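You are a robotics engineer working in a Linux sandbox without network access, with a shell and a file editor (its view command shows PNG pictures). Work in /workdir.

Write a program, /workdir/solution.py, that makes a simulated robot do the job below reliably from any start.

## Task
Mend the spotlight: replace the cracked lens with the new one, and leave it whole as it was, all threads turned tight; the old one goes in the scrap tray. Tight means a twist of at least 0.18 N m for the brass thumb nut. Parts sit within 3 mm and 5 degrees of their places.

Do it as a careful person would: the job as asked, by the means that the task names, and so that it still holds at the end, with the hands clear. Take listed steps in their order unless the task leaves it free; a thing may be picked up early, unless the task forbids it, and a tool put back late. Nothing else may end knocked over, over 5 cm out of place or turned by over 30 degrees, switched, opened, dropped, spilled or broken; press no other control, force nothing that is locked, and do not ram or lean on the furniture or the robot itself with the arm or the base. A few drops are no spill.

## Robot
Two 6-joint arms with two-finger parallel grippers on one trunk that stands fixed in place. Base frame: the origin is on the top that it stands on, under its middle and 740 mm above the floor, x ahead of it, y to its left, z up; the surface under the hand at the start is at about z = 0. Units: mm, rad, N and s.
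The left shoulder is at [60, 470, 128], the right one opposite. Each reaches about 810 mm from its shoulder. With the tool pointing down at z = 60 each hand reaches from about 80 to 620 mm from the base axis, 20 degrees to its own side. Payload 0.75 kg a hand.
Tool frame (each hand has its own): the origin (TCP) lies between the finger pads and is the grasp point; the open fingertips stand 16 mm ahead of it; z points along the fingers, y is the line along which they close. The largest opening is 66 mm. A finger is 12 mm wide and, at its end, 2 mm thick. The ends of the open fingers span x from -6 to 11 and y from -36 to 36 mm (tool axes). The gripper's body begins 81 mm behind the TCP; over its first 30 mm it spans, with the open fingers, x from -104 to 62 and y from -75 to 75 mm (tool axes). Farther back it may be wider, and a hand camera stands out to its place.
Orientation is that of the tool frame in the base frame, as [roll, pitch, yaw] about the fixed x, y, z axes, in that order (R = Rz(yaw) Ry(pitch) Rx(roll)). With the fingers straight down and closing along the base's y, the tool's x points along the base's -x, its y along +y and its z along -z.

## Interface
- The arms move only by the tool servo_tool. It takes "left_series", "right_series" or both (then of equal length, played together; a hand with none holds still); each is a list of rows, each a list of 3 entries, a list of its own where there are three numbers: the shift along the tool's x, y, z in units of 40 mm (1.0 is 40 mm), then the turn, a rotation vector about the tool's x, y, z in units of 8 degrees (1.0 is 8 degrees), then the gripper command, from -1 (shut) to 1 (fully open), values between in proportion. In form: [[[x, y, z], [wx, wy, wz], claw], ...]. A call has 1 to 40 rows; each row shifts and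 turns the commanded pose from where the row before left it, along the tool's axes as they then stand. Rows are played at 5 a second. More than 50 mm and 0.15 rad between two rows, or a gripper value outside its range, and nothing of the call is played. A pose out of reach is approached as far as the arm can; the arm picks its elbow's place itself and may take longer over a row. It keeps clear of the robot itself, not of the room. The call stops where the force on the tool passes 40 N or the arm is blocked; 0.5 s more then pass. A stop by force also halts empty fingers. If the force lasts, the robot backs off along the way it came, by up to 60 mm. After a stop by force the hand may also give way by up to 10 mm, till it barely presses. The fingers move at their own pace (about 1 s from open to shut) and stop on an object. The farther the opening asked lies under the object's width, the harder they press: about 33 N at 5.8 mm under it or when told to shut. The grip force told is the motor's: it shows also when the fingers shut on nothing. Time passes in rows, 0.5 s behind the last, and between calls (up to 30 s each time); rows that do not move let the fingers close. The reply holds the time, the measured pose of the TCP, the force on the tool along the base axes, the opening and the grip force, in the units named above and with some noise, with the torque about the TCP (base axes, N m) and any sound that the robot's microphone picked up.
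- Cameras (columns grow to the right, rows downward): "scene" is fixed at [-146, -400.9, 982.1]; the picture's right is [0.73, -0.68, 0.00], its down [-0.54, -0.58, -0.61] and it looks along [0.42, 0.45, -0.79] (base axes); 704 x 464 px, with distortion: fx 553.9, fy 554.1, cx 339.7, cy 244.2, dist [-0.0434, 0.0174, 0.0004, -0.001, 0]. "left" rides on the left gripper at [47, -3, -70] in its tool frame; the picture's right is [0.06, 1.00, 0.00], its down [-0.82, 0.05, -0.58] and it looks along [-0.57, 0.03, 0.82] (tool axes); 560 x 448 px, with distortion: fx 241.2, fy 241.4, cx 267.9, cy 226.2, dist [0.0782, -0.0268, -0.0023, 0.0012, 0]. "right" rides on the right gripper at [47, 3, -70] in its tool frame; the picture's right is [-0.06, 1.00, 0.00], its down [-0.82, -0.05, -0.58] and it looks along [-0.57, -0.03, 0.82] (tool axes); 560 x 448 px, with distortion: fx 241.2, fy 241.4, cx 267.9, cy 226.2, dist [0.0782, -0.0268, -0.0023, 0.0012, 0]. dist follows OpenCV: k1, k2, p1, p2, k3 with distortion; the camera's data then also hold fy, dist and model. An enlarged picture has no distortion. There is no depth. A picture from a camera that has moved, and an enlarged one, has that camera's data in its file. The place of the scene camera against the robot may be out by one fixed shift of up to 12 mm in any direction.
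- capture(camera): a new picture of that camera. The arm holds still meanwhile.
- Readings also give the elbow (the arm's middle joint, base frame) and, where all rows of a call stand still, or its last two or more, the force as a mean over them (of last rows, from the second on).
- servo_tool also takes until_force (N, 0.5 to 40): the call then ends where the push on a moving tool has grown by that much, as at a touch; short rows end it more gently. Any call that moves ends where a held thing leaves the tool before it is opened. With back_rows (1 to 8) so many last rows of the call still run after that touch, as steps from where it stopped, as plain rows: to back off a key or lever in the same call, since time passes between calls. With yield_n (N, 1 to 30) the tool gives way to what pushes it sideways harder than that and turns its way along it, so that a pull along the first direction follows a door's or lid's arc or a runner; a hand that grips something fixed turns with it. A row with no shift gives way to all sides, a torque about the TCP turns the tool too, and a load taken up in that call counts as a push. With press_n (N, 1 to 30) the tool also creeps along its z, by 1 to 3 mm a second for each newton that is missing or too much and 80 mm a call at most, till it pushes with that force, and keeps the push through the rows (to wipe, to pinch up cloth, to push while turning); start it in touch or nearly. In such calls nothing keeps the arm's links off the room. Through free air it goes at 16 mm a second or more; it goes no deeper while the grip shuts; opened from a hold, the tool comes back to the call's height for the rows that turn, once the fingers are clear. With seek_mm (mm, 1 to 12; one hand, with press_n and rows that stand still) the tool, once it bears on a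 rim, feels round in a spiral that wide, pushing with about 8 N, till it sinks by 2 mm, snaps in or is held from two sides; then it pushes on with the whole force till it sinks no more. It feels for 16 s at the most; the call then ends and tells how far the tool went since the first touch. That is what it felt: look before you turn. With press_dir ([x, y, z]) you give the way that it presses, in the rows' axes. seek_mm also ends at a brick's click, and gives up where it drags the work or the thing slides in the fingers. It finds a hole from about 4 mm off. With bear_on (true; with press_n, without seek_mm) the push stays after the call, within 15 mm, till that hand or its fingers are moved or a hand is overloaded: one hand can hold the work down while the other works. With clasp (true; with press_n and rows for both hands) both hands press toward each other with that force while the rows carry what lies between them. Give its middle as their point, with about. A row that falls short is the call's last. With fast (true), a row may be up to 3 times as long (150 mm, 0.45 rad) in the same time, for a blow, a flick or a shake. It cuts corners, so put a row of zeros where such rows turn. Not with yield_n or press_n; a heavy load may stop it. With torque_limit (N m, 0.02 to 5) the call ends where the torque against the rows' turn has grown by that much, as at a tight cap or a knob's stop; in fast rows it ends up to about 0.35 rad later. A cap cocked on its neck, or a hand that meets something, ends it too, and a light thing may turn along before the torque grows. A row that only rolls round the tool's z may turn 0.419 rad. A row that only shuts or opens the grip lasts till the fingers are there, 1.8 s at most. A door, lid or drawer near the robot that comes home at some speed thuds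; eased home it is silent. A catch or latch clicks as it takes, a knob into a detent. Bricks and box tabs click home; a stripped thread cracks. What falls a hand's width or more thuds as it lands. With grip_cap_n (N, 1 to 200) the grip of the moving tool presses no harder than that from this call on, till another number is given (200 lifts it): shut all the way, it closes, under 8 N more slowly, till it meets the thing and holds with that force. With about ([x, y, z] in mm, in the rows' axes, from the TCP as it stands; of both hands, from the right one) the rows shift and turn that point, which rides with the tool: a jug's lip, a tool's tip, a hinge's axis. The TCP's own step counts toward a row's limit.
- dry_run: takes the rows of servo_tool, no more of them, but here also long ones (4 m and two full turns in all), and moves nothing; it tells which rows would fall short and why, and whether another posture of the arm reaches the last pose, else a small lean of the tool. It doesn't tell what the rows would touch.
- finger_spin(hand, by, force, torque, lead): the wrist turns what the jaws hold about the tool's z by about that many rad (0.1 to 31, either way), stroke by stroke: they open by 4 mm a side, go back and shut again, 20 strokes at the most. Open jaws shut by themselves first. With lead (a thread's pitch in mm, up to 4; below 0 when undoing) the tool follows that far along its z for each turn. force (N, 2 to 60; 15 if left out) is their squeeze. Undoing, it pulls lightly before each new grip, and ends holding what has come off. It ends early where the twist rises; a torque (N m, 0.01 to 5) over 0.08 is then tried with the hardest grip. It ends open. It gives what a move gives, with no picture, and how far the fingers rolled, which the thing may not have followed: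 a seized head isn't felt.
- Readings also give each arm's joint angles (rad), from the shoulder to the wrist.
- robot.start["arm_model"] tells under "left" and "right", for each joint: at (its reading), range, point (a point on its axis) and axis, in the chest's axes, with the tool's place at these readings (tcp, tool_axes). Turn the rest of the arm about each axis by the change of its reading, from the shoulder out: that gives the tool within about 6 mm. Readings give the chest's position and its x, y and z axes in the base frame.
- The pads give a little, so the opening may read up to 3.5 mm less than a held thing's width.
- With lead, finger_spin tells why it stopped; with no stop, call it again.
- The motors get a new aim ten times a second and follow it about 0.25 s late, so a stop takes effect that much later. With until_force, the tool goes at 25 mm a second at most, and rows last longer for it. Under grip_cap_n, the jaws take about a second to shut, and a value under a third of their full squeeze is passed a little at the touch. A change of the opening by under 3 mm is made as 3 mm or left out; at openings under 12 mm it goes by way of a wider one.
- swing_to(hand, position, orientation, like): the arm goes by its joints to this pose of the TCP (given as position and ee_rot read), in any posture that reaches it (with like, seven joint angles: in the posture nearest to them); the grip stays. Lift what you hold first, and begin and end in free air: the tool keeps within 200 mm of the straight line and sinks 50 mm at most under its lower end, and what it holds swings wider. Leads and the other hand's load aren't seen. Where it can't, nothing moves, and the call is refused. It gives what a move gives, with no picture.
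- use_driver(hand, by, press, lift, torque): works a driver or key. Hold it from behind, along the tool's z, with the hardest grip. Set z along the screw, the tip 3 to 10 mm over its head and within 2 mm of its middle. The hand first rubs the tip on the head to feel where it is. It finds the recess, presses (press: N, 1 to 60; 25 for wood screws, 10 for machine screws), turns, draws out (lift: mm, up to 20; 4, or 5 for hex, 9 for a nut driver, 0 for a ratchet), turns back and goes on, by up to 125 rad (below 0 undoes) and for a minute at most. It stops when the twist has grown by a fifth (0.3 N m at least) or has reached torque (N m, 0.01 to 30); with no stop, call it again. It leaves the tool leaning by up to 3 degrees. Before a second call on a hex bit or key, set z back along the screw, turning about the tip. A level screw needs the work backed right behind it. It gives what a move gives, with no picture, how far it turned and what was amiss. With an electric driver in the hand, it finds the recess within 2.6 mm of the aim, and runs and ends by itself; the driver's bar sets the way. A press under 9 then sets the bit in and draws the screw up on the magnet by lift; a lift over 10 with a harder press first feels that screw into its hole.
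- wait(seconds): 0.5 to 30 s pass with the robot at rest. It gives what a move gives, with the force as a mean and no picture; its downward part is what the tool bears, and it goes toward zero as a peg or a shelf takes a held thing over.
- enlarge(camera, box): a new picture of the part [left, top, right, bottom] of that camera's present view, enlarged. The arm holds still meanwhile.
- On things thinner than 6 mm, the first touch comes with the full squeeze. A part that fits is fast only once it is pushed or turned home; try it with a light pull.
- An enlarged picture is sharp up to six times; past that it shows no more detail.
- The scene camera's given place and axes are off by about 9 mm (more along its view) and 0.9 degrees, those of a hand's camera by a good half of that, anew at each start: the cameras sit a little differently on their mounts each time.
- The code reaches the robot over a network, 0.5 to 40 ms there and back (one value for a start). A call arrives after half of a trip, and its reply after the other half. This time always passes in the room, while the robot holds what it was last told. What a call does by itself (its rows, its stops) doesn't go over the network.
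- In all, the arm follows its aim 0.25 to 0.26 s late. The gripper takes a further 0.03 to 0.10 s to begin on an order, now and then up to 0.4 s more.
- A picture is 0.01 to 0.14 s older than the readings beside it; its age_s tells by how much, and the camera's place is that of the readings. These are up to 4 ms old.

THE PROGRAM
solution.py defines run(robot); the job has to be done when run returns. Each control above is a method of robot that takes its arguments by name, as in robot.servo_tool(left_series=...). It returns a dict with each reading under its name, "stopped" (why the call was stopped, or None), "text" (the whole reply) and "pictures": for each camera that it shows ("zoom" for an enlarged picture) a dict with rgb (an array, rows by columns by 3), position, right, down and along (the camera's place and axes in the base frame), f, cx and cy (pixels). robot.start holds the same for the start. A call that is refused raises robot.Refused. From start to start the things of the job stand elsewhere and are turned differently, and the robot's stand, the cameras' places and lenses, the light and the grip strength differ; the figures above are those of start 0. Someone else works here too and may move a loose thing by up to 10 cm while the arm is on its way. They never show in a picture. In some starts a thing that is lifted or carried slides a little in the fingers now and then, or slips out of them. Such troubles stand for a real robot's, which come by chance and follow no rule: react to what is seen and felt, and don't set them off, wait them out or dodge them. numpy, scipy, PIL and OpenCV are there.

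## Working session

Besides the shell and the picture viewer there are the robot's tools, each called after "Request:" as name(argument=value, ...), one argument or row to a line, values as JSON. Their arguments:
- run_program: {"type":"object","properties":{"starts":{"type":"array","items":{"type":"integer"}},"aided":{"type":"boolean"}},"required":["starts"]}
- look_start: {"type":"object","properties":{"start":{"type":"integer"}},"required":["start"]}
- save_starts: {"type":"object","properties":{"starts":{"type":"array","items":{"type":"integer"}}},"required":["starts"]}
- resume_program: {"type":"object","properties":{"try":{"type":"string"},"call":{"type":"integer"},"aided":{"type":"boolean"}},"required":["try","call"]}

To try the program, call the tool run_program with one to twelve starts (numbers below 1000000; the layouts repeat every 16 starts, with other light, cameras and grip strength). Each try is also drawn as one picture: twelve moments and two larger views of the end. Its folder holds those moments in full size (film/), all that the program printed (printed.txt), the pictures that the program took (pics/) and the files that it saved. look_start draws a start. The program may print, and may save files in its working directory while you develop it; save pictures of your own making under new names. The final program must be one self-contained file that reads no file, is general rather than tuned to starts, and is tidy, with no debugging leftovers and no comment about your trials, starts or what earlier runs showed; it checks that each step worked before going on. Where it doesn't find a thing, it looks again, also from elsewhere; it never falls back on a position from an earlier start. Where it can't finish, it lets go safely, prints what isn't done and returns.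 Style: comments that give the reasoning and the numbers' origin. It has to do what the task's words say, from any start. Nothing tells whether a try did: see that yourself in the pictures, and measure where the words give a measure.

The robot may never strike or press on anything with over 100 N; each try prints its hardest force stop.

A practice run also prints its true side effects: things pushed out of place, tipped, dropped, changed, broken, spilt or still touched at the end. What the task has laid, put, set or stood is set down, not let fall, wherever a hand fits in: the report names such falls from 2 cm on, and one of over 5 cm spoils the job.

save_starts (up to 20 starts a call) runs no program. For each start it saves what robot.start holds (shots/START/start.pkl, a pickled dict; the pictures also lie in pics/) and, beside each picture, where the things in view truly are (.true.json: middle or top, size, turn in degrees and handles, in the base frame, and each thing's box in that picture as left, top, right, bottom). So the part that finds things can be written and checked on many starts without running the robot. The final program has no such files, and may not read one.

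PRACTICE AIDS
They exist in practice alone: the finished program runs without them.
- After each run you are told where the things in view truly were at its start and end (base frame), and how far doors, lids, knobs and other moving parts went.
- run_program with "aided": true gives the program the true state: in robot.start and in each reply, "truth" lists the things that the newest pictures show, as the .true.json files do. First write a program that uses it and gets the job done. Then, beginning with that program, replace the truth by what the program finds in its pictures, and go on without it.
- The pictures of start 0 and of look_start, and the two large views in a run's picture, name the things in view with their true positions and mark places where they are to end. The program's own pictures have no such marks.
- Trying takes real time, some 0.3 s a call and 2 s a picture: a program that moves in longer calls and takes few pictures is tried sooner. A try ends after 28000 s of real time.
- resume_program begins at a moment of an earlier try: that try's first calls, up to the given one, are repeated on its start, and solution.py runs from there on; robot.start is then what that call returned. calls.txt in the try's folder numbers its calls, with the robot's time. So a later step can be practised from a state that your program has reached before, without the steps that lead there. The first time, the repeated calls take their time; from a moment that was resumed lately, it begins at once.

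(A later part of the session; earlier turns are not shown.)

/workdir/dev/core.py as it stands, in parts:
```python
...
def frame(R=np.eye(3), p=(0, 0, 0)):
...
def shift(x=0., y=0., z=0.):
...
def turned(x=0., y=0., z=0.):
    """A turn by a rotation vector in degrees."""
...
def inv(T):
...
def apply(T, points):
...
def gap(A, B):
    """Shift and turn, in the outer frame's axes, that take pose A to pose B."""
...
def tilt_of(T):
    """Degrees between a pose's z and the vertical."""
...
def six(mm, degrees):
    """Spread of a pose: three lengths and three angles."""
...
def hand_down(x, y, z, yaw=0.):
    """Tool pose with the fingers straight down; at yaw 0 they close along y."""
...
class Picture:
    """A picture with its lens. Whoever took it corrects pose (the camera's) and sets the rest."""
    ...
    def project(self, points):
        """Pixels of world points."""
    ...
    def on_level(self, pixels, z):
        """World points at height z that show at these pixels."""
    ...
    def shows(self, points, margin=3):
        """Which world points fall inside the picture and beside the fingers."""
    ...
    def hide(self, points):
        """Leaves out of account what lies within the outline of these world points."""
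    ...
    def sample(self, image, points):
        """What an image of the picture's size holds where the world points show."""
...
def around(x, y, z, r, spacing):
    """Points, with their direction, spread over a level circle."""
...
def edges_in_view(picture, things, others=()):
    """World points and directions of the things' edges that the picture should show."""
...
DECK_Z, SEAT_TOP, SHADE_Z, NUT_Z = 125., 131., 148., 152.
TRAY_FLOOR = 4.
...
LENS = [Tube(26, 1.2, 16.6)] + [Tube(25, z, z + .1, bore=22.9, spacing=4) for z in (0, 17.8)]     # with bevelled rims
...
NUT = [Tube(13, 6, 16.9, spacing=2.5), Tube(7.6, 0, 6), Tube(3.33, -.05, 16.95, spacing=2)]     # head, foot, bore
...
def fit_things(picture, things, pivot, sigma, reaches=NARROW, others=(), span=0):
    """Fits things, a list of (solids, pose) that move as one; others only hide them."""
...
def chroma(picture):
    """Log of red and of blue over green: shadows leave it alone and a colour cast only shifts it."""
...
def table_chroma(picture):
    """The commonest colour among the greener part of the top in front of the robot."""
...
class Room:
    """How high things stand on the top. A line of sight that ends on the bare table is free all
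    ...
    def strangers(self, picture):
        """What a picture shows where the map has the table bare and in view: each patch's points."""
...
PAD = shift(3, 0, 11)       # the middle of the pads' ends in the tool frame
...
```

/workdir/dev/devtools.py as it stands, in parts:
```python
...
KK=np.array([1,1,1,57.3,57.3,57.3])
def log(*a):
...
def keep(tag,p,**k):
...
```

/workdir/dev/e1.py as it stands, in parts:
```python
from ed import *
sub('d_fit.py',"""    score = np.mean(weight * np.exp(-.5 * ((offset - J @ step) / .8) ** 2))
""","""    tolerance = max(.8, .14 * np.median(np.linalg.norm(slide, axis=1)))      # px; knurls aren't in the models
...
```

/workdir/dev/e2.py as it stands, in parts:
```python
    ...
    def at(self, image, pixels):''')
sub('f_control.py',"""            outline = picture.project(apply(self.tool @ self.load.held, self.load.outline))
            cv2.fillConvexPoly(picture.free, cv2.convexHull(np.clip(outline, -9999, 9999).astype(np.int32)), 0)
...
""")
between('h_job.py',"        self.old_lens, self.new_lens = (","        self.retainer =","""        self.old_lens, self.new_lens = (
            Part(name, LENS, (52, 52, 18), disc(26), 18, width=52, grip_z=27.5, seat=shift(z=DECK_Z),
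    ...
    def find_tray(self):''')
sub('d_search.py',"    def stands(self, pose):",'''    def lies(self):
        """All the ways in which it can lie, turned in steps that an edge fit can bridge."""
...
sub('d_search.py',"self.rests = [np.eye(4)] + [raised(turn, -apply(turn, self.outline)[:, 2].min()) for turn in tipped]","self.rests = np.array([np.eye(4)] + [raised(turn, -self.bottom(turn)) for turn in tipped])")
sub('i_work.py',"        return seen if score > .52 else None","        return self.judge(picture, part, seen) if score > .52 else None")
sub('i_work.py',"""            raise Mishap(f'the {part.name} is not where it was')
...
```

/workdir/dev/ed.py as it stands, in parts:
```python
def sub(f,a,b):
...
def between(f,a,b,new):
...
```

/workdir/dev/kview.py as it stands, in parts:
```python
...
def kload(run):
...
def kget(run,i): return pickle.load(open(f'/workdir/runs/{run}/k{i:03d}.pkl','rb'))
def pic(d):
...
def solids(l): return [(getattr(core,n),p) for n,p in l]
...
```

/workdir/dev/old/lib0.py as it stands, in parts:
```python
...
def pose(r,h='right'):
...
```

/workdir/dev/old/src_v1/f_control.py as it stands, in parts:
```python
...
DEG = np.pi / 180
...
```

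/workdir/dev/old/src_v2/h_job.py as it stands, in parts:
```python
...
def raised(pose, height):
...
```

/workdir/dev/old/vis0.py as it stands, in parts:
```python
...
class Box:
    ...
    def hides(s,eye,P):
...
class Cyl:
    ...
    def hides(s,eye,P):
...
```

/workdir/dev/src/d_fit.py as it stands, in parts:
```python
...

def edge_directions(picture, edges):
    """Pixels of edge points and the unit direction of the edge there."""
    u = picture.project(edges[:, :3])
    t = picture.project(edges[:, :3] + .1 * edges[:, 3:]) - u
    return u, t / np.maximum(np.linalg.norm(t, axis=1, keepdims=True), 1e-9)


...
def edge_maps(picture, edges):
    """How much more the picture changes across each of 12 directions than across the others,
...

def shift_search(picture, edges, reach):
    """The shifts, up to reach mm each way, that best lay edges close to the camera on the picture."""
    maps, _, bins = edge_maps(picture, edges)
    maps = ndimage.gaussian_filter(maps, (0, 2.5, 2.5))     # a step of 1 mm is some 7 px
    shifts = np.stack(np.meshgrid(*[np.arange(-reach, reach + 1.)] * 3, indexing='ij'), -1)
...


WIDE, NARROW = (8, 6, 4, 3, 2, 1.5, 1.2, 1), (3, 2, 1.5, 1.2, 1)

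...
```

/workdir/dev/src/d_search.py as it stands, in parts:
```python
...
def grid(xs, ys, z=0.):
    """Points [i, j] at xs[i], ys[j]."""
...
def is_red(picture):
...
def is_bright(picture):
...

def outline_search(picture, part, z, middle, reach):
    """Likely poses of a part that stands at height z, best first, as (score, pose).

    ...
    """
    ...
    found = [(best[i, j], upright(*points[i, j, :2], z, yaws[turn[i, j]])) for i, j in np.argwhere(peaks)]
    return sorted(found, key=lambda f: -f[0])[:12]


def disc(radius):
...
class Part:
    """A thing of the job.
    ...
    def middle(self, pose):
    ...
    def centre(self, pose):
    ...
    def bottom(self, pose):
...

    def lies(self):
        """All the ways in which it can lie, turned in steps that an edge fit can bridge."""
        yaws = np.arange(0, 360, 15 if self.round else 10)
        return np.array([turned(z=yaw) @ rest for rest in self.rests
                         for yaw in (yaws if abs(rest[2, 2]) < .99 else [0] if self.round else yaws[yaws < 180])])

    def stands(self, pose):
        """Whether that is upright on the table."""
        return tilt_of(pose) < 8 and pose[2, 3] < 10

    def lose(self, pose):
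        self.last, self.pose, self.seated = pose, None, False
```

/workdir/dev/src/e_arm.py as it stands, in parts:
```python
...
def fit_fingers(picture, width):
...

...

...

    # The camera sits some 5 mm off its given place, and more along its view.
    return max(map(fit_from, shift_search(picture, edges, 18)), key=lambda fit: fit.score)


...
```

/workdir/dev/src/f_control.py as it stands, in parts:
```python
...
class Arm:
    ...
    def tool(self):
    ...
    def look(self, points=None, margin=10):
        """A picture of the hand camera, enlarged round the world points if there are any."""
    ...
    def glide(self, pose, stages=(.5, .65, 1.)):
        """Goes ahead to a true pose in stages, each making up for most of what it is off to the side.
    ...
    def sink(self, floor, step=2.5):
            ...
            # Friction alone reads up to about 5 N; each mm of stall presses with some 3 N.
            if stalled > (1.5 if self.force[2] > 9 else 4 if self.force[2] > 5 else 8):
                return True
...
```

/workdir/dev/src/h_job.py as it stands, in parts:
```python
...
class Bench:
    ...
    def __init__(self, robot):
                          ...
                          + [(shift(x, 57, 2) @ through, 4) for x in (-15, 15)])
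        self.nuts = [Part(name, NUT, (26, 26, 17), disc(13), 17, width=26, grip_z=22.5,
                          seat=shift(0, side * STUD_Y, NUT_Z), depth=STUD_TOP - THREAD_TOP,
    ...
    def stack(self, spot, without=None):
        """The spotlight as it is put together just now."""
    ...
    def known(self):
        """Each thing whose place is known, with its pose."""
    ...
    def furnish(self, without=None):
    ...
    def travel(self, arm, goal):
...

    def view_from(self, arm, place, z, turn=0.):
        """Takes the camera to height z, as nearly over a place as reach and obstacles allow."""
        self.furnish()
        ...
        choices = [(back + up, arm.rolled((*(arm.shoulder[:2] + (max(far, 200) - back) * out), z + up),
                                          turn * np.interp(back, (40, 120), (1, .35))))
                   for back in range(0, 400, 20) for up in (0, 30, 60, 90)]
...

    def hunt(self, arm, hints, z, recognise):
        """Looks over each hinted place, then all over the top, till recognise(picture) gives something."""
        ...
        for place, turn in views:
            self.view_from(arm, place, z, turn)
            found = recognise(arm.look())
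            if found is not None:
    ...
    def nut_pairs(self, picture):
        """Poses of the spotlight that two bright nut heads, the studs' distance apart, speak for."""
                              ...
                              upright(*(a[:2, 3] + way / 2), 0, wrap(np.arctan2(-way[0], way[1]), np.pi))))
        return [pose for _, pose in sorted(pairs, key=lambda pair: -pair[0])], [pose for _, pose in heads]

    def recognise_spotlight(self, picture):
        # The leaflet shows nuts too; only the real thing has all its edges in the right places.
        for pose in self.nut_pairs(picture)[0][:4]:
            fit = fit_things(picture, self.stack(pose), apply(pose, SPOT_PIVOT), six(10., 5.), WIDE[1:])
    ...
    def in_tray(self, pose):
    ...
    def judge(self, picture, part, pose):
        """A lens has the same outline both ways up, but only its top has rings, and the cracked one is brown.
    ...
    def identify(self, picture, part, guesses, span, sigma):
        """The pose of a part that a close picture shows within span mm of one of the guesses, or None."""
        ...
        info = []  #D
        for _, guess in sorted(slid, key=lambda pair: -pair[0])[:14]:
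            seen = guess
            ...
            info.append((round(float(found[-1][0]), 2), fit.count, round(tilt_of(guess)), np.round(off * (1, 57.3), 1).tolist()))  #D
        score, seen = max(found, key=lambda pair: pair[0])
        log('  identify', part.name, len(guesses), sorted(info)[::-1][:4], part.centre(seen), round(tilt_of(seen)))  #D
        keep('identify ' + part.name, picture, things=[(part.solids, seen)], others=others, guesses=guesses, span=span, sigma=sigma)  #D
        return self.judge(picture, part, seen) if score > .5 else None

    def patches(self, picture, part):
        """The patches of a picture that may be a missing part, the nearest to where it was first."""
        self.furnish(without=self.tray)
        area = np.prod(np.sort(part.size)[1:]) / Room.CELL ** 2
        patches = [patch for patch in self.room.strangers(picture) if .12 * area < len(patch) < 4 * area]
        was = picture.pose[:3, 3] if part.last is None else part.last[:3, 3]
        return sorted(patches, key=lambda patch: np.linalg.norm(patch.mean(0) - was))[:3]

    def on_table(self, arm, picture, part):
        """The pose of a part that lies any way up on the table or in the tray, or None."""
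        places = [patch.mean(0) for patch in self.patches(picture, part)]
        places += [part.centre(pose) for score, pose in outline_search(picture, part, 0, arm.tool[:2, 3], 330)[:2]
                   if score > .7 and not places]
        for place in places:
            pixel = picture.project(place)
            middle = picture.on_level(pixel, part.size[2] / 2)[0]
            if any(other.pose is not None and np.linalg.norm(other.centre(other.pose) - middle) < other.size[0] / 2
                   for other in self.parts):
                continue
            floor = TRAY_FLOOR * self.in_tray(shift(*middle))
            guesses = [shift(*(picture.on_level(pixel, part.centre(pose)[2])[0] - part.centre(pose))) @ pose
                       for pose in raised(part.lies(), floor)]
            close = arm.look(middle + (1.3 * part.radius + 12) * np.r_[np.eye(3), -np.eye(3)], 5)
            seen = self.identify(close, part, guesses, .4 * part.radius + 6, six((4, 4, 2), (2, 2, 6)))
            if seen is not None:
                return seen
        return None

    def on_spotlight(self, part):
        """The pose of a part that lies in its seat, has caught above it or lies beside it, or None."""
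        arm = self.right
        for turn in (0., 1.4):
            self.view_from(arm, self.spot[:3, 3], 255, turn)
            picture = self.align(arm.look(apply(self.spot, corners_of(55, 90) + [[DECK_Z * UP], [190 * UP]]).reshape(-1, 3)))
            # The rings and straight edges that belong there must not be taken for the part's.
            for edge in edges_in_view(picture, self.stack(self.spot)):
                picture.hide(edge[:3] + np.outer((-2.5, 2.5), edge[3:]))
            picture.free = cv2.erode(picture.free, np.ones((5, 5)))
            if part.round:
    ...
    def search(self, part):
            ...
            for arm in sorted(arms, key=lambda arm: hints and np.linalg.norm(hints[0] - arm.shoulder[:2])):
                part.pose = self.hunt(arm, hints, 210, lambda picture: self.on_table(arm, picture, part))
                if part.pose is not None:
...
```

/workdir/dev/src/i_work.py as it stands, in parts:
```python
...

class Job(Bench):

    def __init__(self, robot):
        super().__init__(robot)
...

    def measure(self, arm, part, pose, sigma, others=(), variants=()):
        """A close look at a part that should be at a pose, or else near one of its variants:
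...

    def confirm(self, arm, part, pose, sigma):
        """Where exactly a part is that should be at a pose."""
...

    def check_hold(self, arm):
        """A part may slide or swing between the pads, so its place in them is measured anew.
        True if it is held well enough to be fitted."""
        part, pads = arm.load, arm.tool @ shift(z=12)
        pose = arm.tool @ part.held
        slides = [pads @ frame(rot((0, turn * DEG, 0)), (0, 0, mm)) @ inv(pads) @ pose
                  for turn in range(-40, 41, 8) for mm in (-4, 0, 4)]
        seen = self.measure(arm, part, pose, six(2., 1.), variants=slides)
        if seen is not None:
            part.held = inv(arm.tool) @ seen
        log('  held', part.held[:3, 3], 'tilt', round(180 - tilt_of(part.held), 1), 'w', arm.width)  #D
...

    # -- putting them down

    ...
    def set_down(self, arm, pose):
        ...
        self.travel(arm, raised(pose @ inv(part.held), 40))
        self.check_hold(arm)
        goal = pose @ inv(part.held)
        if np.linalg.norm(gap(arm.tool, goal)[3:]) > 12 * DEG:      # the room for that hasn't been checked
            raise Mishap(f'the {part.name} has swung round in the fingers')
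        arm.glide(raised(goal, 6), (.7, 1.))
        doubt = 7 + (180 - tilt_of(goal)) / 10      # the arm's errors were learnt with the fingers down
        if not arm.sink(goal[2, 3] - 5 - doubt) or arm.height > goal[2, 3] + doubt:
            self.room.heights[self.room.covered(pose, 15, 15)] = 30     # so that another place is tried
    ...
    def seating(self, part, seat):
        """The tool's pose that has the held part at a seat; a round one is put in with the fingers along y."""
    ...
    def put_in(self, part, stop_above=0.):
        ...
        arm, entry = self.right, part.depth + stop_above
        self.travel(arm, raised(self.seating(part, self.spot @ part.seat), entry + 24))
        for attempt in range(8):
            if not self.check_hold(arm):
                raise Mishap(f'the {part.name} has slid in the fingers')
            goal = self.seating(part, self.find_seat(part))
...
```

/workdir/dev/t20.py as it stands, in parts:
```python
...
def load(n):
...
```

View /workdir/pics/a.png

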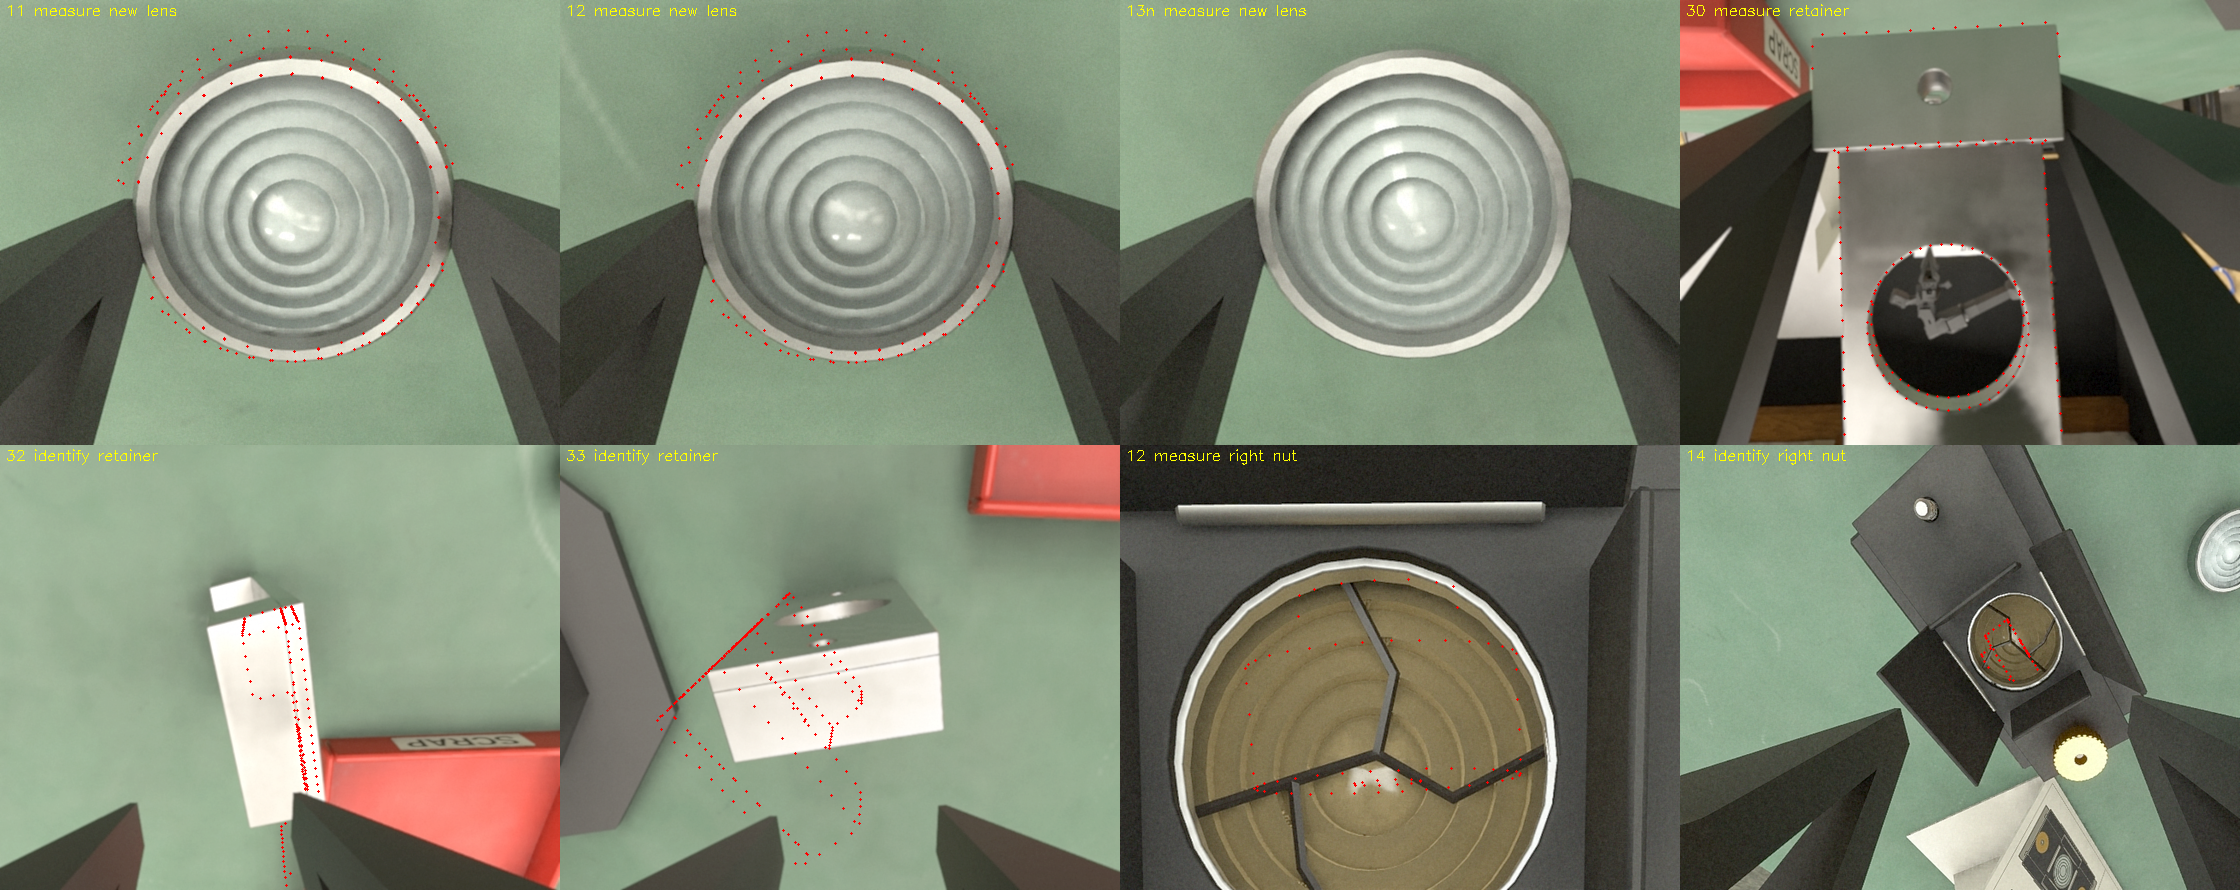

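```bash
cd /workdir/dev; awk '/^\[ 346/,/^\[ 380/' /workdir/runs/029_start53/log.txt | grep -v ' pic ' | cut -c1-200; python3 kview.py 029_start53 3 49n 50 51 52 53 54
```

```text
[ 346  527.6] sight right fit(0.86 n355) [-0.1   0.43  0.29 -0.54  0.09  0.02]
[ 350  530.9]   measure retainer 0.92 1 [-0.36  0.4   0.1  -0.15  0.05  0.09]
[ 353  533.9]   at grip [-0.44  0.52 -0.12 -0.14  0.03  0.14]
[ 354  535.4]   shut retainer 55.4 [284.11 -79.   155.22]
[ 355  539.1]   place for retainer [ 280. -470.    0.] tilt 0 lean [-0.04 -0.04] clear 29 cost 218
[ 355  539.1]   travel right [282.81 -80.64 212.07] -> [ 279.29 -470.     70.11] roll 0.0 n 51 top 227 min 17 [17, 30, 32, 32, 32, 31, 31, 30, 32, 32, 32, 32, 32, 32, 32, 32, 32, 32, 32, 32, 32, 32, 3
[ 356  541.7]   # servo_tool {} time: 541.7 | stopped in row 5 (right hand): the held thing left the tool; the commanded pose is now the measured one
[ 356  541.7] MISHAP the retainer has left the fingers
[ 361  546.5]   travel right [ 281.48 -155.28  264.21] -> [283.75 -78.71 255.  ] roll 0.0 n 9 top 264 min 32 [32, 32, 32, 32, 32]
[ 364  549.2] scene fit(0.78 n500) [ 0.02  0.24 -0.25]
[ 364  549.2]   identify retainer 28 [(0.31, 116, 0, [-7.5, 3.5]), (0.25, 139, 12, [-7.3, 4.2]), (0.24, 107, 12, [3.3, 7.8]), (0.24, 86, 0, [-13.3, 4.5])] [282.84 -78.3  132.21] 3
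[ 364  549.2]   travel right [286.37 -81.29 257.  ] -> [283.75 -78.71 255.  ] roll 1.4 n 14 top 257 min 32 [32, 32, 32, 32, 32, 32, 32]
[ 367  554.7] scene fit(0.82 n621) [0.17 0.18 0.35]
[ 367  554.7]   identify retainer 28 [(0.23, 119, 12, [5.1, 4.6]), (0.22, 143, 12, [-6.0, 2.7]), (0.21, 191, 0, [-4.0, 7.7]), (0.21, 119, 12, [-5.1, 3.7])] [273.46 -76.85 155.39] 8
[ 368  554.7] scene fit(0.61 n683) [-9.91  5.49 -8.27]
[ 368  554.7]   travel right [285.45 -77.77 255.98] -> [ 281.15 -155.59  210.  ] roll -0.0 n 16 top 256 min 32 [32, 32, 32, 32, 32, 32, 32, 32]
[ 373  562.6]   identify retainer 108 [(0.15, 215, 90, [-1.2, 0.6]), (0.15, 210, 180, [-4.6, 0.5]), (0.15, 205, 90, [-0.1, 0.7]), (0.14, 206, 90, [-0.4, 0.7])] [141.76 -98.44  73.32] 90
[ 373  562.6]   travel right [ 280.79 -151.44  206.82] -> [ 281.15 -155.59  210.  ] roll 1.5 n 15 top 210 min 25 [29, 29, 27, 25, 26, 25, 30, 30]
[ 376  568.7]   travel right [ 279.64 -152.76  206.36] -> [109.48 -10.94 210.  ] roll 0.0 n 25 top 210 min 25 [25, 30, 32, 32, 32, 32, 32, 32, 32, 32, 32, 32, 32]
[ 381  577.3]   identify retainer 108 [(0.34, 175, 90, [-0.9, 1.5]), (0.24, 145, 90, [-3.8, 2.5]), (0.23, 222, 90, [-2.5, 6.8]), (0.22, 142, 90, [-4.5, 2.5])] [ 75.62 -54.63  72.81] 91
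[ 381  577.3]   travel right [111.97 -12.3  209.08] -> [109.48 -10.94 210.  ] roll 1.5 n 14 top 210 min 32 [32, 32, 32, 32, 32, 32, 32]
[ 386  584.8]   identify retainer 108 [(0.27, 202, 90, [-0.2, 3.8]), (0.23, 289, 90, [1.2, 4.0]), (0.21, 287, 90, [-2.4, 1.7]), (0.21, 119, 90, [-3.4, 3.8])] [ 91.97 -45.99  74.57] 90
[ 388  587.4]   identify retainer 108 [(0.33, 216, 90, [0.1, 1.0]), (0.32, 233, 180, [-0.5, 1.7]), (0.3, 252, 0, [-0.7, 2.0]), (0.27, 278, 90, [-2.3, 1.3])] [  55.04 -131.83   73.71] 90
[ 388  587.4]   travel right [110.67 -11.38 210.31] -> [  21.75 -104.62  210.  ] roll -0.0 n 19 top 210 min 32 [32, 32, 32, 32, 32, 32, 32, 32, 32, 32]
[ 393  595.7]   identify retainer 108 [(0.37, 211, 90, [-1.8, 1.1]), (0.3, 231, 90, [-4.2, 3.7]), (0.3, 188, 90, [-1.7, 2.1]), (0.29, 212, 90, [-0.8, 1.5])] [  58.7  -147.62   71.6 ] 91
[ 393  595.7]   travel right [  23.46 -102.14  207.18] -> [  21.75 -104.62  210.  ] roll 1.5 n 15 top 210 min 30 [32, 32, 32, 31, 30, 32, 31, 32]
[ 398  603.2]   identify retainer 108 [(0.3, 188, 180, [-1.5, 2.2]), (0.27, 221, 90, [0.1, 1.4]), (0.26, 208, 0, [-0.8, 2.9]), (0.26, 202, 180, [1.9, 0.6])] [  71.12 -129.92   11.88] 178
[ 398  603.2]   travel right [  22.33 -103.23  207.17] -> [  7.41 -84.53 210.  ] roll 0.0 n 16 top 214 min 24 [28, 32, 27, 26, 25, 24, 28, 32]
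[ 403  611.0]   identify retainer 108 [(0.41, 114, 90, [0.6, 0.5]), (0.39, 119, 90, [0.9, 0.6]), (0.24, 238, 90, [-2.9, 1.1]), (0.23, 155, 90, [-0.8, 2.0])] [ 48.54 -12.48  73.92] 90
[ 405  613.5]   identify retainer 108 [(0.35, 230, 90, [-1.5, 2.9]), (0.26, 179, 90, [0.0, 0.6]), (0.25, 301, 90, [-1.0, 1.5]), (0.25, 173, 180, [-5.0, 3.1])] [   8.08 -121.57   27.74] 87
[ 405  613.5]   travel right [  8.41 -86.3  210.7 ] -> [  7.41 -84.53 240.  ] roll 0.52 n 7 top 240 min 26 [30, 28, 26, 26]
[ 410  619.2]   identify retainer 108 [(0.41, 180, 90, [0.4, 2.6]), (0.4, 198, 90, [0.3, 2.2]), (0.35, 126, 90, [-1.3, 2.4]), (0.34, 201, 90, [0.6, 2.4])] [  24.5  -134.07   74.59] 88
[ 410  619.2]   travel right [  7.41 -86.82 238.82] -> [ 250. -300.  210.] roll 0.0 n 30 top 239 min 29 [29, 32, 32, 32, 32, 32, 32, 32, 32, 32, 32, 32, 32, 32, 32]
[ 415  627.0]   identify retainer 108 [(0.2, 98, 90, [-1.4, 1.3]), (0.19, 192, 90, [0.6, 1.3]), (0.18, 199, 90, [-1.0, 1.2]), (0.18, 190, 90, [-0.1, 1.8])] [100.13 -56.67  27.7 ] 91
[ 415  627.0]   travel right [ 246.24 -297.51  208.94] -> [ 450. -400.  240.] roll 0.0 n 22 top 240 min 32 [32, 32, 32, 32, 32, 32, 32, 32, 32, 32, 32]
[ 418  632.5]   travel right [ 446.33 -398.45  234.19] -> [ 450. -150.  210.] roll 0.0 n 23 top 234 min 31 [31, 32, 32, 32, 32, 32, 32, 32, 32, 32, 32, 32]
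[ 421  637.0]   travel right [ 449.57 -151.83  208.83] -> [285.92  -9.76 210.  ] roll 0.0 n 20 top 210 min 30 [32, 32, 32, 32, 32, 32, 32, 32, 32, 30]
[ 424  641.2]   travel right [287.62  -9.76 208.77] -> [160.   0. 210.] roll 0.0 n 13 top 210 min 25 [28, 25, 31, 32, 32, 32, 32]
[ 429  645.9]   identify retainer 108 [(0.22, 89, 90, [-1.4, 0.5]), (0.21, 107, 90, [0.3, 1.8]), (0.19, 159, 90, [1.3, 0.7]), (0.18, 188, 90, [0.2, 2.3])] [ 98.57 -42.55  71.87] 90
[ 429  645.9]   travel right [162.08   3.25 200.84] -> [ 160. -200.  210.] roll 0.0 n 19 top 210 min 32 [32, 32, 32, 32, 32, 32, 32, 32, 32, 32]
[ 434  652.3]   identify retainer 108 [(0.22, 301, 0, [-0.7, 2.1]), (0.21, 287, 90, [-2.4, 1.0]), (0.21, 264, 180, [-6.8, 4.6]), (0.2, 278, 90, [-0.9, 0.8])] [  28.38 -119.92   13.46] 2
[ 434  652.3] TROUBLE the retainer is nowhere to be seen
[ 435  654.6]   travel left [301.19 470.82 345.42] -> [300.83 470.75 345.19] roll 0.01 n 2 top 345 min 32 [32]
[ 440  659.2]   travel right [ 159.03 -200.96  250.61] -> [ 291.55 -301.35  350.55] roll 0.63 n 19 top 351 min 32 [32, 32, 32, 32, 32, 32, 32, 32, 32, 32]
[ 441  663.6] END
[ 441  663.6] ROWS 427
```

View /workdir/pics/a.png

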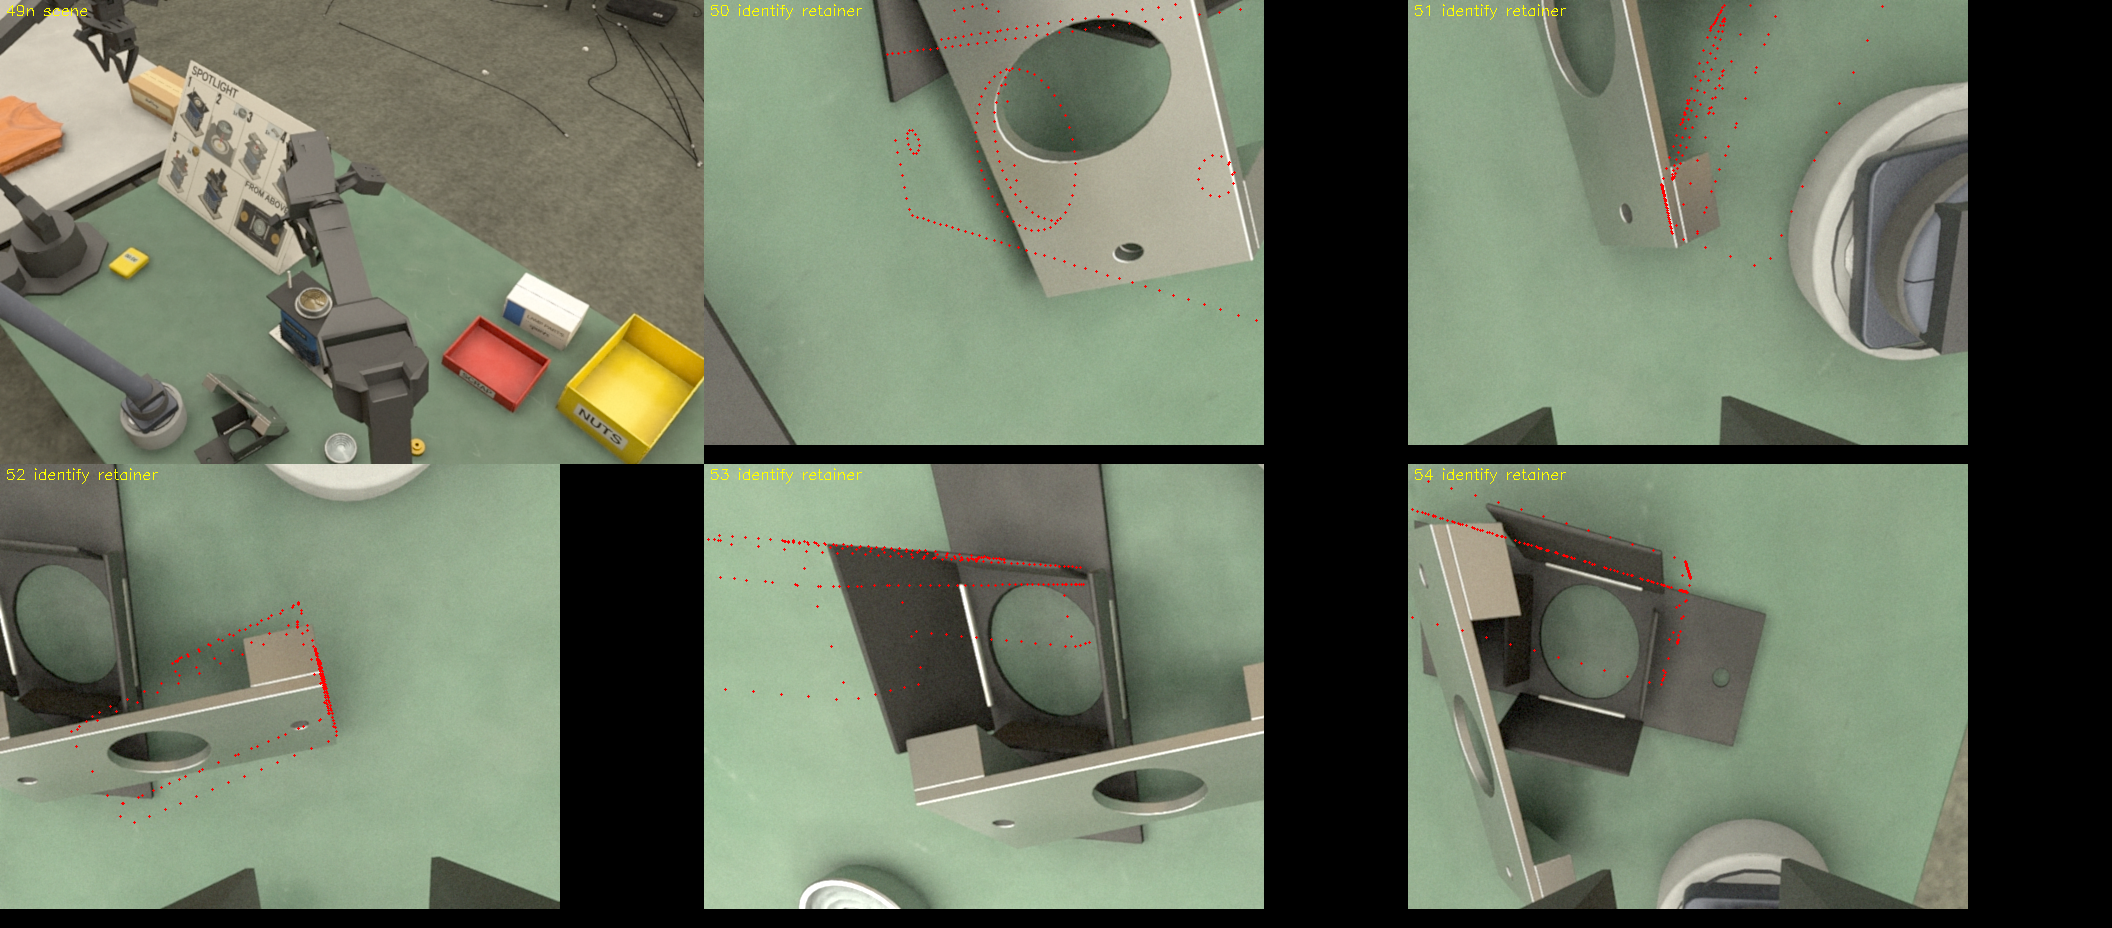

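```bash
cd /workdir/dev; cat > t41.py <<'E'
from kview import *
import os
R={}
for run in sorted(os.listdir('/workdir/runs')):
    if run[:3] not in('026','027','028','029'):continue
    K=kload(run);st=pickle.load(open(f'/workdir/runs/{run}/start.pkl','rb'));table=table_chroma(Picture(st['pictures']['right']))
    for i,d in enumerate(K):
        if d['tag'].startswith(('measure','identify')) and ('nut' in d['tag'] or 'cracked' in d['tag']):
            p=pic(d);p.tint=chroma(p)-table;pose=d['things'][0][1];kind='nut' if 'nut' in d['tag'] else 'lens'
            f=fit_things(p,solids(d['things']),pose[:3,3],six(1.,1.),(1.5,1),solids(d['others']))
            if f.score<.62:continue
            pts=apply(pose,np.vstack([around(0,0,z,r,2)[:,:3] for z in(8,15) for r in(6,10)]));pts=pts[p.shows(pts)]
            t=np.median(p.sample(p.tint,pts),0);R.setdefault(kind,[]).append([*t,t[0]-t[1],np.median(p.sample(p.smooth,pts)[:,0]),int(run.split('t')[-1]),i])
for k,r in R.items():
    r=np.array(r);print(k,len(r));print(np.percentile(r[:,:4],(0,5,50,95,100),axis=0));print(r[np.argsort(r[:,2])[:5]])
    if k=='nut':print(r[(r[:,3]<215)][np.argsort(r[r[:,3]<215][:,2])[:5]])
E
python3 t41.py; grep -h 'measure\|held' /workdir/runs/02[5-9]*/log.txt | grep -v ' pic ' | grep -B1 held | grep measure | awk '{ if ($0 ~ / (3[5-9]|4[0-9]) \[/) print }' | cut -c15-110 | awk '{s=$0; gsub(/[\[\]]/," ",s); n=split(s,a," "); if (a[n-5]^2+a[n-4]^2+a[n-3]^2>4 || a[n-2]^2+a[n-1]^2>16) print}' | head -40
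```

```text
nut 200
[[  0.18  -1.71   0.04  52.27]
 [  0.23  -1.25   0.64  73.94]
 [  0.46  -0.91   1.37 171.56]
 [  0.5   -0.41   1.69 254.55]
 [  0.53   0.16   2.13 254.83]]
[[  0.21   0.16   0.04 253.52  53.    30.  ]
 [  0.2    0.13   0.07 253.79  53.    31.  ]
 [  0.19  -0.14   0.33 254.83  55.    13.  ]
 [  0.2   -0.15   0.35 254.02  53.    36.  ]
 [  0.2   -0.2    0.41 254.11  53.    37.  ]]
[[  0.38  -0.24   0.63  72.91  51.    24.  ]
 [  0.38  -0.25   0.63  73.99  51.    30.  ]
 [  0.25  -0.6    0.85 154.71  53.    34.  ]
 [  0.28  -0.68   0.96 123.48  50.    26.  ]
 [  0.23  -0.8    1.03 127.53  53.    33.  ]]
lens 43
[[  0.37  -0.3    0.63  64.63]
 [  0.38  -0.29   0.63  71.26]
 [  0.4   -0.27   0.67  85.13]
 [  0.41  -0.25   0.69 149.19]
 [  0.41  -0.25   0.7  152.54]]
[[  0.38  -0.25   0.63 143.82  54.    23.  ]
 [  0.38  -0.25   0.63 151.94  54.    27.  ]
 [  0.37  -0.26   0.63 152.54  50.    43.  ]
 [  0.38  -0.25   0.64 130.29  54.    24.  ]
 [  0.39  -0.25   0.64 149.79  48.    32.  ]]
  measure new lens 0.88 40 [ 2.64 -2.11 -0.95 -0.08  0.08  0.71]
  measure right nut 0.74 40 [ 0.86 -4.87 -3.93 -0.17  0.21 -1.63]
  measure left nut 0.86 40 [ 2.56  3.09 -1.86 -2.05  0.38 -0.99]
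  measure right nut 0.82 40 [1.77 0.23 0.91 1.25 0.31 0.03]
  measure right nut 0.48 40 [ 0.28  0.58 -3.24 -1.18  1.05 -0.  ]
  measure right nut 0.74 40 [-0.83  1.4   0.57 -5.23 -3.02 -0.14]
  measure left nut 0.89 40 [ 2.69 -0.11  0.81  0.04  1.67  0.03]
  measure new lens 0.46 40 [-0.58 -0.94 -6.44 -2.6   5.18 -0.32]
  measure new lens 0.43 40 [-0.74 -0.94 -6.03 -2.58  6.05 -0.29]
  measure new lens 0.36 40 [ -1.57   1.64  -5.96 -14.6    5.42   0.69]
  measure new lens 0.43 40 [-1.59  0.71 -5.87 -0.35  6.81  0.33]
  measure retainer 0.8 38 [ 0.13 -1.13 -0.37 18.91 -1.54 -0.09]
```

```bash
cd /workdir/dev; cat > e3.py <<'E'
from ed import *
between('d_fit.py',"def shift_search(","WIDE, NARROW",'''def shift_search(picture, edges, shifts):
    """Of a grid of world shifts 1 mm apart, those that best lay edges close to the camera on the picture,
    as (how much speaks for it, motion)."""
    maps, _, bins = edge_maps(picture, edges)
    maps = ndimage.gaussian_filter(maps, (0, 2.5, 2.5))     # a step of 1 mm is some 7 px
    votes = sum(picture.sample(maps[k], point + shifts) for point, k in zip(edges[:, :3], bins)) / np.sqrt(len(edges))
    peaks = votes == ndimage.maximum_filter(votes, 5)
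    return best_of([(vote, shift(*way)) for vote, way in zip(votes[peaks], shifts[peaks])], 6)


''')
sub('d_fit.py',"def edge_directions(picture, edges):",'''def best_of(scored, count):
    """So many of a list of (score, thing), the best first."""
    return sorted(scored, key=lambda entry: -entry[0])[:count]


def edge_directions(picture, edges):''')
sub('e_arm.py',"    return max(map(fit_from, shift_search(picture, edges, 18)), key=lambda fit: fit.score)",
"""    shifts = np.stack(np.meshgrid(*[np.arange(-18., 19)] * 3, indexing='ij'), -1)
    return max((fit_from(first) for _, first in shift_search(picture, edges, shifts)), key=lambda fit: fit.score)""")
sub('d_search.py',"    return sorted(found, key=lambda f: -f[0])[:12]","    return best_of(found, 12)")
sub('d_search.py',"def outline_search(",'''def is_brass(picture):
    """Yellow, or so bright that no colour is left. The cracked lens's brown comes to 0.7."""
    return is_bright(picture) | (picture.tint @ (1, -1) > .8) & ~is_red(picture)


def outline_search(''')
between('d_search.py',"    def lies(self):","    def stands(",'''    def lies(self):
        """The ways in which it can lie on a level, turned in steps that an edge fit can bridge."""
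        yaws = np.arange(0, 360, 15 if self.round else 10)
        return np.array([turned(z=yaw) @ rest for rest in self.rests
                         for yaw in (yaws if abs(rest[2, 2]) < .99 else [0] if self.round else yaws[yaws < 180])])

    def leans(self):
        """The ways in which it can lean on something. A half turn about its z changes nothing."""
        tilts = [turned(y=tilt) @ turned(z=spin) for tilt in range(18, 180, 18) for spin in
                 np.linspace(0, 180, 1 if self.round else round(10 * np.sin(tilt * DEG)), endpoint=False)]
        return np.array([turned(z=yaw) @ raised(tilt, -self.bottom(tilt)) for tilt in tilts for yaw in range(0, 360, 10)])

''')
sub('f_control.py',"""            if stalled > (1.5 if self.force[2] > 9 else 4 if self.force[2] > 5 else 8):""",
"""            if self.force[2] > 20 or stalled > (1.5 if self.force[2] > 9 else 4 if self.force[2] > 5 else 8):""")
sub('h_job.py',"""        self.nuts = [Part(name, NUT, (26, 26, 17), disc(13), 17, width=26,""","""        self.nuts = [Part(name, NUT, (26, 26, 17), disc(13), 17, is_brass, width=26,""")
sub('h_job.py','''    def view_from(self, arm, place, z, turn=0.):
        """Takes the camera to height z, as nearly over a place as reach and obstacles allow."""''','''    def view_from(self, arm, place, z, turn=0., short=0.):
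        """Takes the hand to height z, as nearly over a place, or so many mm short of it along the
        camera's view, as reach and obstacles allow."""''')
sub('h_job.py',"""                                          turn * np.interp(back, (40, 120), (1, .35))))""","""                                          turn * np.interp(back, (40, 120), (1, .35))) @ shift(x=short))""")
sub('h_job.py',"""            self.view_from(arm, place, z, turn)
            found = recognise""","""            self.view_from(arm, place, z, turn, short)
            found = recognise""")
sub('h_job.py',"def hunt(self, arm, hints, z, recognise):","def hunt(self, arm, hints, z, recognise, short=0.):")
sub('h_job.py',"""        return [pose for _, pose in sorted(pairs, key=lambda pair: -pair[0])], [pose for _, pose in heads]""","""        return [pose for _, pose in best_of(pairs, 4)], [pose for _, pose in heads]""")
sub('h_job.py',"self.nut_pairs(picture)[0][:4]:","self.nut_pairs(picture)[0]:")
sub('h_job.py',"for _, guess in sorted(slid, key=lambda pair: -pair[0])[:14]:","for _, guess in best_of(slid, 14 + len(slid) // 50):")
sub('h_job.py',"score, seen = max(found, key=lambda pair: pair[0])","score, seen = best_of(found, 1)[0]")
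sub('h_job.py',"return self.judge(picture, part, seen) if score > .5 else None","return self.judge(picture, part, seen) if score > .56 else None")
between('h_job.py',"    def patches(self","    def on_spotlight(",'''    def patches(self, picture, part):
        """The patches of a picture that may be a missing part, each as the points of the table that it hides."""
        self.furnish(without=self.tray)
        area = np.prod(np.sort(part.size)[1:]) / Room.CELL ** 2
        patches = [patch for patch in self.room.strangers(picture) if .12 * area < len(patch) < 6 * area]
        # Beside other things the map is of no help, but the part's outline may be.
        was = picture.pose[:3, 3] if part.last is None else part.last[:3, 3]
        for score, pose in outline_search(picture, part, 0, was[:2], 350)[:4]:
            patch = picture.on_level(picture.project(apply(pose, part.outline)), 0)
            taken = [other.mean(0) for other in patches] + [picture.on_level(picture.project(
                other.centre(at)), 0)[0] for other, at in self.known() if other is not self.tray]
            if score > .6 and cdist([patch.mean(0)], taken).min() > part.radius:
                patches.append(patch)
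        return sorted(patches, key=lambda patch: np.linalg.norm(patch.mean(0) - was))[:3]

    def on_table(self, arm, picture, part):
        """The pose of a part that lies any way up on the table or in the tray, or None."""
        eye, around_it = picture.pose[:3, 3], (.4 * part.radius + 12) * np.r_[np.eye(3), -np.eye(3)]

        def behind(patch, poses):
            """Shifts each pose so that the part hides that patch."""
            corners = np.array([part.corners(pose) for pose in poses]) - eye
            scale = -eye[2] / np.minimum(corners[..., 2:], -20)
            ways = (patch.mean(0) - eye - (corners * scale).mean(1)) / scale.mean(1)
            return [shift(*way[:2]) @ pose for way, pose in zip(ways, poses)]

        for rank, patch in enumerate(self.patches(picture, part)):
            floor = TRAY_FLOOR * self.in_tray(shift(*patch.mean(0)))
            close = arm.look((patch[:, None] + around_it).reshape(-1, 3), 5)
            seen = self.identify(close, part, behind(patch, raised(part.lies(), floor)), .4 * part.radius + 6,
                                 six((4, 4, 2), (2, 2, 6)))
            if seen is None and rank == 0:
                seen = self.identify(close, part, behind(patch, raised(part.leans(), 4)), .7 * part.radius + 6, six(7., 8.))
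            if seen is not None:
                return seen
        return None

''')
sub('h_job.py',"""            picture.free = cv2.erode(""","""            if self.old_lens.seated or self.new_lens.seated:
                picture.hide(apply(self.spot, around(0, 0, DECK_Z + 16, 22, 5)[:, :3]))
            picture.free = cv2.erode(""")
sub('h_job.py',"lambda picture: self.on_table(arm, picture, part))","lambda picture: self.on_table(arm, picture, part), 50)")
between('i_work.py',"    def measure(self","    def confirm(",'''    def measure(self, arm, part, pose, sigma, others=()):
        """A close look at a part that should be at a pose: where it is, or None."""
        picture = arm.look(part.corners(pose), 15)
        away = part.middle(pose) - picture.pose[:3, 3]

        def fit_from(start, span=0):
            fit = fit_things(picture, [(part.solids, start)], part.middle(start), sigma, WIDE[1:], others, span)
            return fit.score, fit.motion @ start

        # Rings that lie close together can be taken for each other, so the fit sets out from three distances.
        steps = (0, 3.5, -3.5) if part.round else (0,)
        fits = [fit_from(shift(*(away * mm / np.linalg.norm(away))) @ pose) for mm in steps]
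        if best_of(fits, 1)[0][0] < .65:
            fits += [fit_from(pose, 60)] + [fit_from(start) for start in slides(picture, part, pose) if part is arm.load]
            fits += [fit_from(seen) for _, seen in best_of(fits, 3)]
        score, seen = best_of(fits, 1)[0]
        log('  measure', part.name, round(score, 2), len(fits), gap(pose @ shift(z=part.face_z), seen @ shift(z=part.face_z)) * KK)  #D
        keep('measure ' + part.name, picture, things=[(part.solids, seen)], others=others, guess=pose)  #D
        return self.judge(picture, part, seen) if score > .52 else None

'''.replace("""fits += [fit_from(pose, 60)] + [fit_from(start) for start in slides(picture, part, pose) if part is arm.load]""",
"""fits += [fit_from(pose, 60), *map(fit_from, slides(picture, part, pose) if part is arm.load else ())]"""))
sub('i_work.py',"\n\nclass Job(Bench):",'''

def slides(picture, part, pose):
    """The likeliest poses of a held part that has slid and swung between the pads."""
    pads, found = picture.tool @ PAD, []
    shifts = grid(np.arange(-16, 17), np.arange(-12, 21)) @ pads[:3, (0, 2, 1)].T
    for turn in range(-48, 49, 4):
        swung = pads @ turned(y=turn) @ inv(pads) @ pose
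        edges = edges_in_view(picture, [(part.solids, swung)])
        if len(edges) > 12:
            found += [(votes, motion @ swung) for votes, motion in shift_search(picture, edges, shifts)]
    return [slid for _, slid in best_of(found, 12)]


class Job(Bench):''')
between('i_work.py',"    def check_hold(self","    # -- putting them down",'''    def check_hold(self, arm):
        """A part may slide or swing between the pads, so its place in them is measured anew. True if it was seen."""
        part = arm.load
        seen = self.measure(arm, part, arm.tool @ part.held, six(2., 1.))
        if seen is not None:
            part.held = inv(arm.tool) @ seen
        log('  held', part.held[:3, 3], 'tilt', round(180 - tilt_of(part.held), 1), 'w', arm.width)  #D
        return seen is not None

''')
sub('i_work.py',"""        self.check_hold(arm)
        goal = pose""","""        unsure = 0 if self.check_hold(arm) else 14      # mm that it may have slid unseen
        goal = pose""")
sub('i_work.py',"""        arm.glide(raised(goal, 6), (.7, 1.))
        doubt = 7 + (180 - tilt_of(goal)) / 10      # the arm's errors were learnt with the fingers down
""","""        doubt = 7 + unsure + (180 - tilt_of(goal)) / 10      # the arm's errors were learnt with the fingers down
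        arm.glide(raised(goal, doubt - 1), (.7, 1.))
""")
sub('i_work.py',"""            if not self.check_hold(arm):
""","""            if not self.check_hold(arm) or 180 - tilt_of(part.held) > aslant or abs(part.held[0, 3]) > aside:
""")
sub('i_work.py',"""        self.travel(arm, raised(self.seating(part, self.spot @ part.seat), entry + 24))
""","""        aslant, aside = (4, 4) if part in self.nuts else (16, 12)       # a nut has to be turned about the tool's axis
        self.travel(arm, raised(self.seating(part, self.spot @ part.seat), entry + 24))
""")
E
python3 e3.py && ./build.sh devtools.py && cat > t42.py <<'E'
from kview import *
import time
class R: start=pickle.load(open('/workdir/runs/029_start53/start.pkl','rb'))
j=Job(R);ims=[]
for i in (11,12,13,14):
    d=kget('029_start53',i);p=pic(d);part=j.new_lens
    pose=p.tool@np.array(frame(hand_down(0,0,0)[:3,:3]@turned(y=0)[:3,:3],(1.2,0,22.28)))
    t=time.time();S=slides(p,part,pose)
    fs=[fit_things(p,[(LENS,s)],part.middle(s),six(2.,1.),WIDE[1:]) for s in S]
    k=np.argmax([f.score for f in fs]);seen=fs[k].motion@S[k];h=inv(p.tool)@seen
    print([round(f.score,2) for f in fs],h[:3,3],180-tilt_of(h),round(time.time()-t,1))
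E
python3 t42.py
```

```text
[np.float64(0.37), np.float64(0.34), np.float64(0.37), np.float64(0.37), np.float64(0.33), np.float64(0.45), np.float64(0.41), np.float64(0.32), np.float64(0.35), np.float64(0.35), np.float64(0.34), np.float64(0.49)] [-2.37  0.07 34.82] 1.331666072285799 2.0
[np.float64(0.36), np.float64(0.36), np.float64(0.37), np.float64(0.34), np.float64(0.38), np.float64(0.31), np.float64(0.33), np.float64(0.35), np.float64(0.42), np.float64(0.37), np.float64(0.36), np.float64(0.37)] [-2.31  0.04 34.77] 0.17320231780928452 2.1
[np.float64(0.33), np.float64(0.36), np.float64(0.44), np.float64(0.35), np.float64(0.38), np.float64(0.34), np.float64(0.41), np.float64(0.32), np.float64(0.39), np.float64(0.36), np.float64(0.35), np.float64(0.33)] [-12.26   0.13  36.47] 48.78627528381247 2.0
[np.float64(0.39), np.float64(0.5), np.float64(0.36), np.float64(0.4), np.float64(0.36), np.float64(0.31), np.float64(0.32), np.float64(0.47), np.float64(0.38), np.float64(0.39), np.float64(0.37), np.float64(0.37)] [-11.05  -0.59  35.7 ] 47.447122157457386 3.0
```

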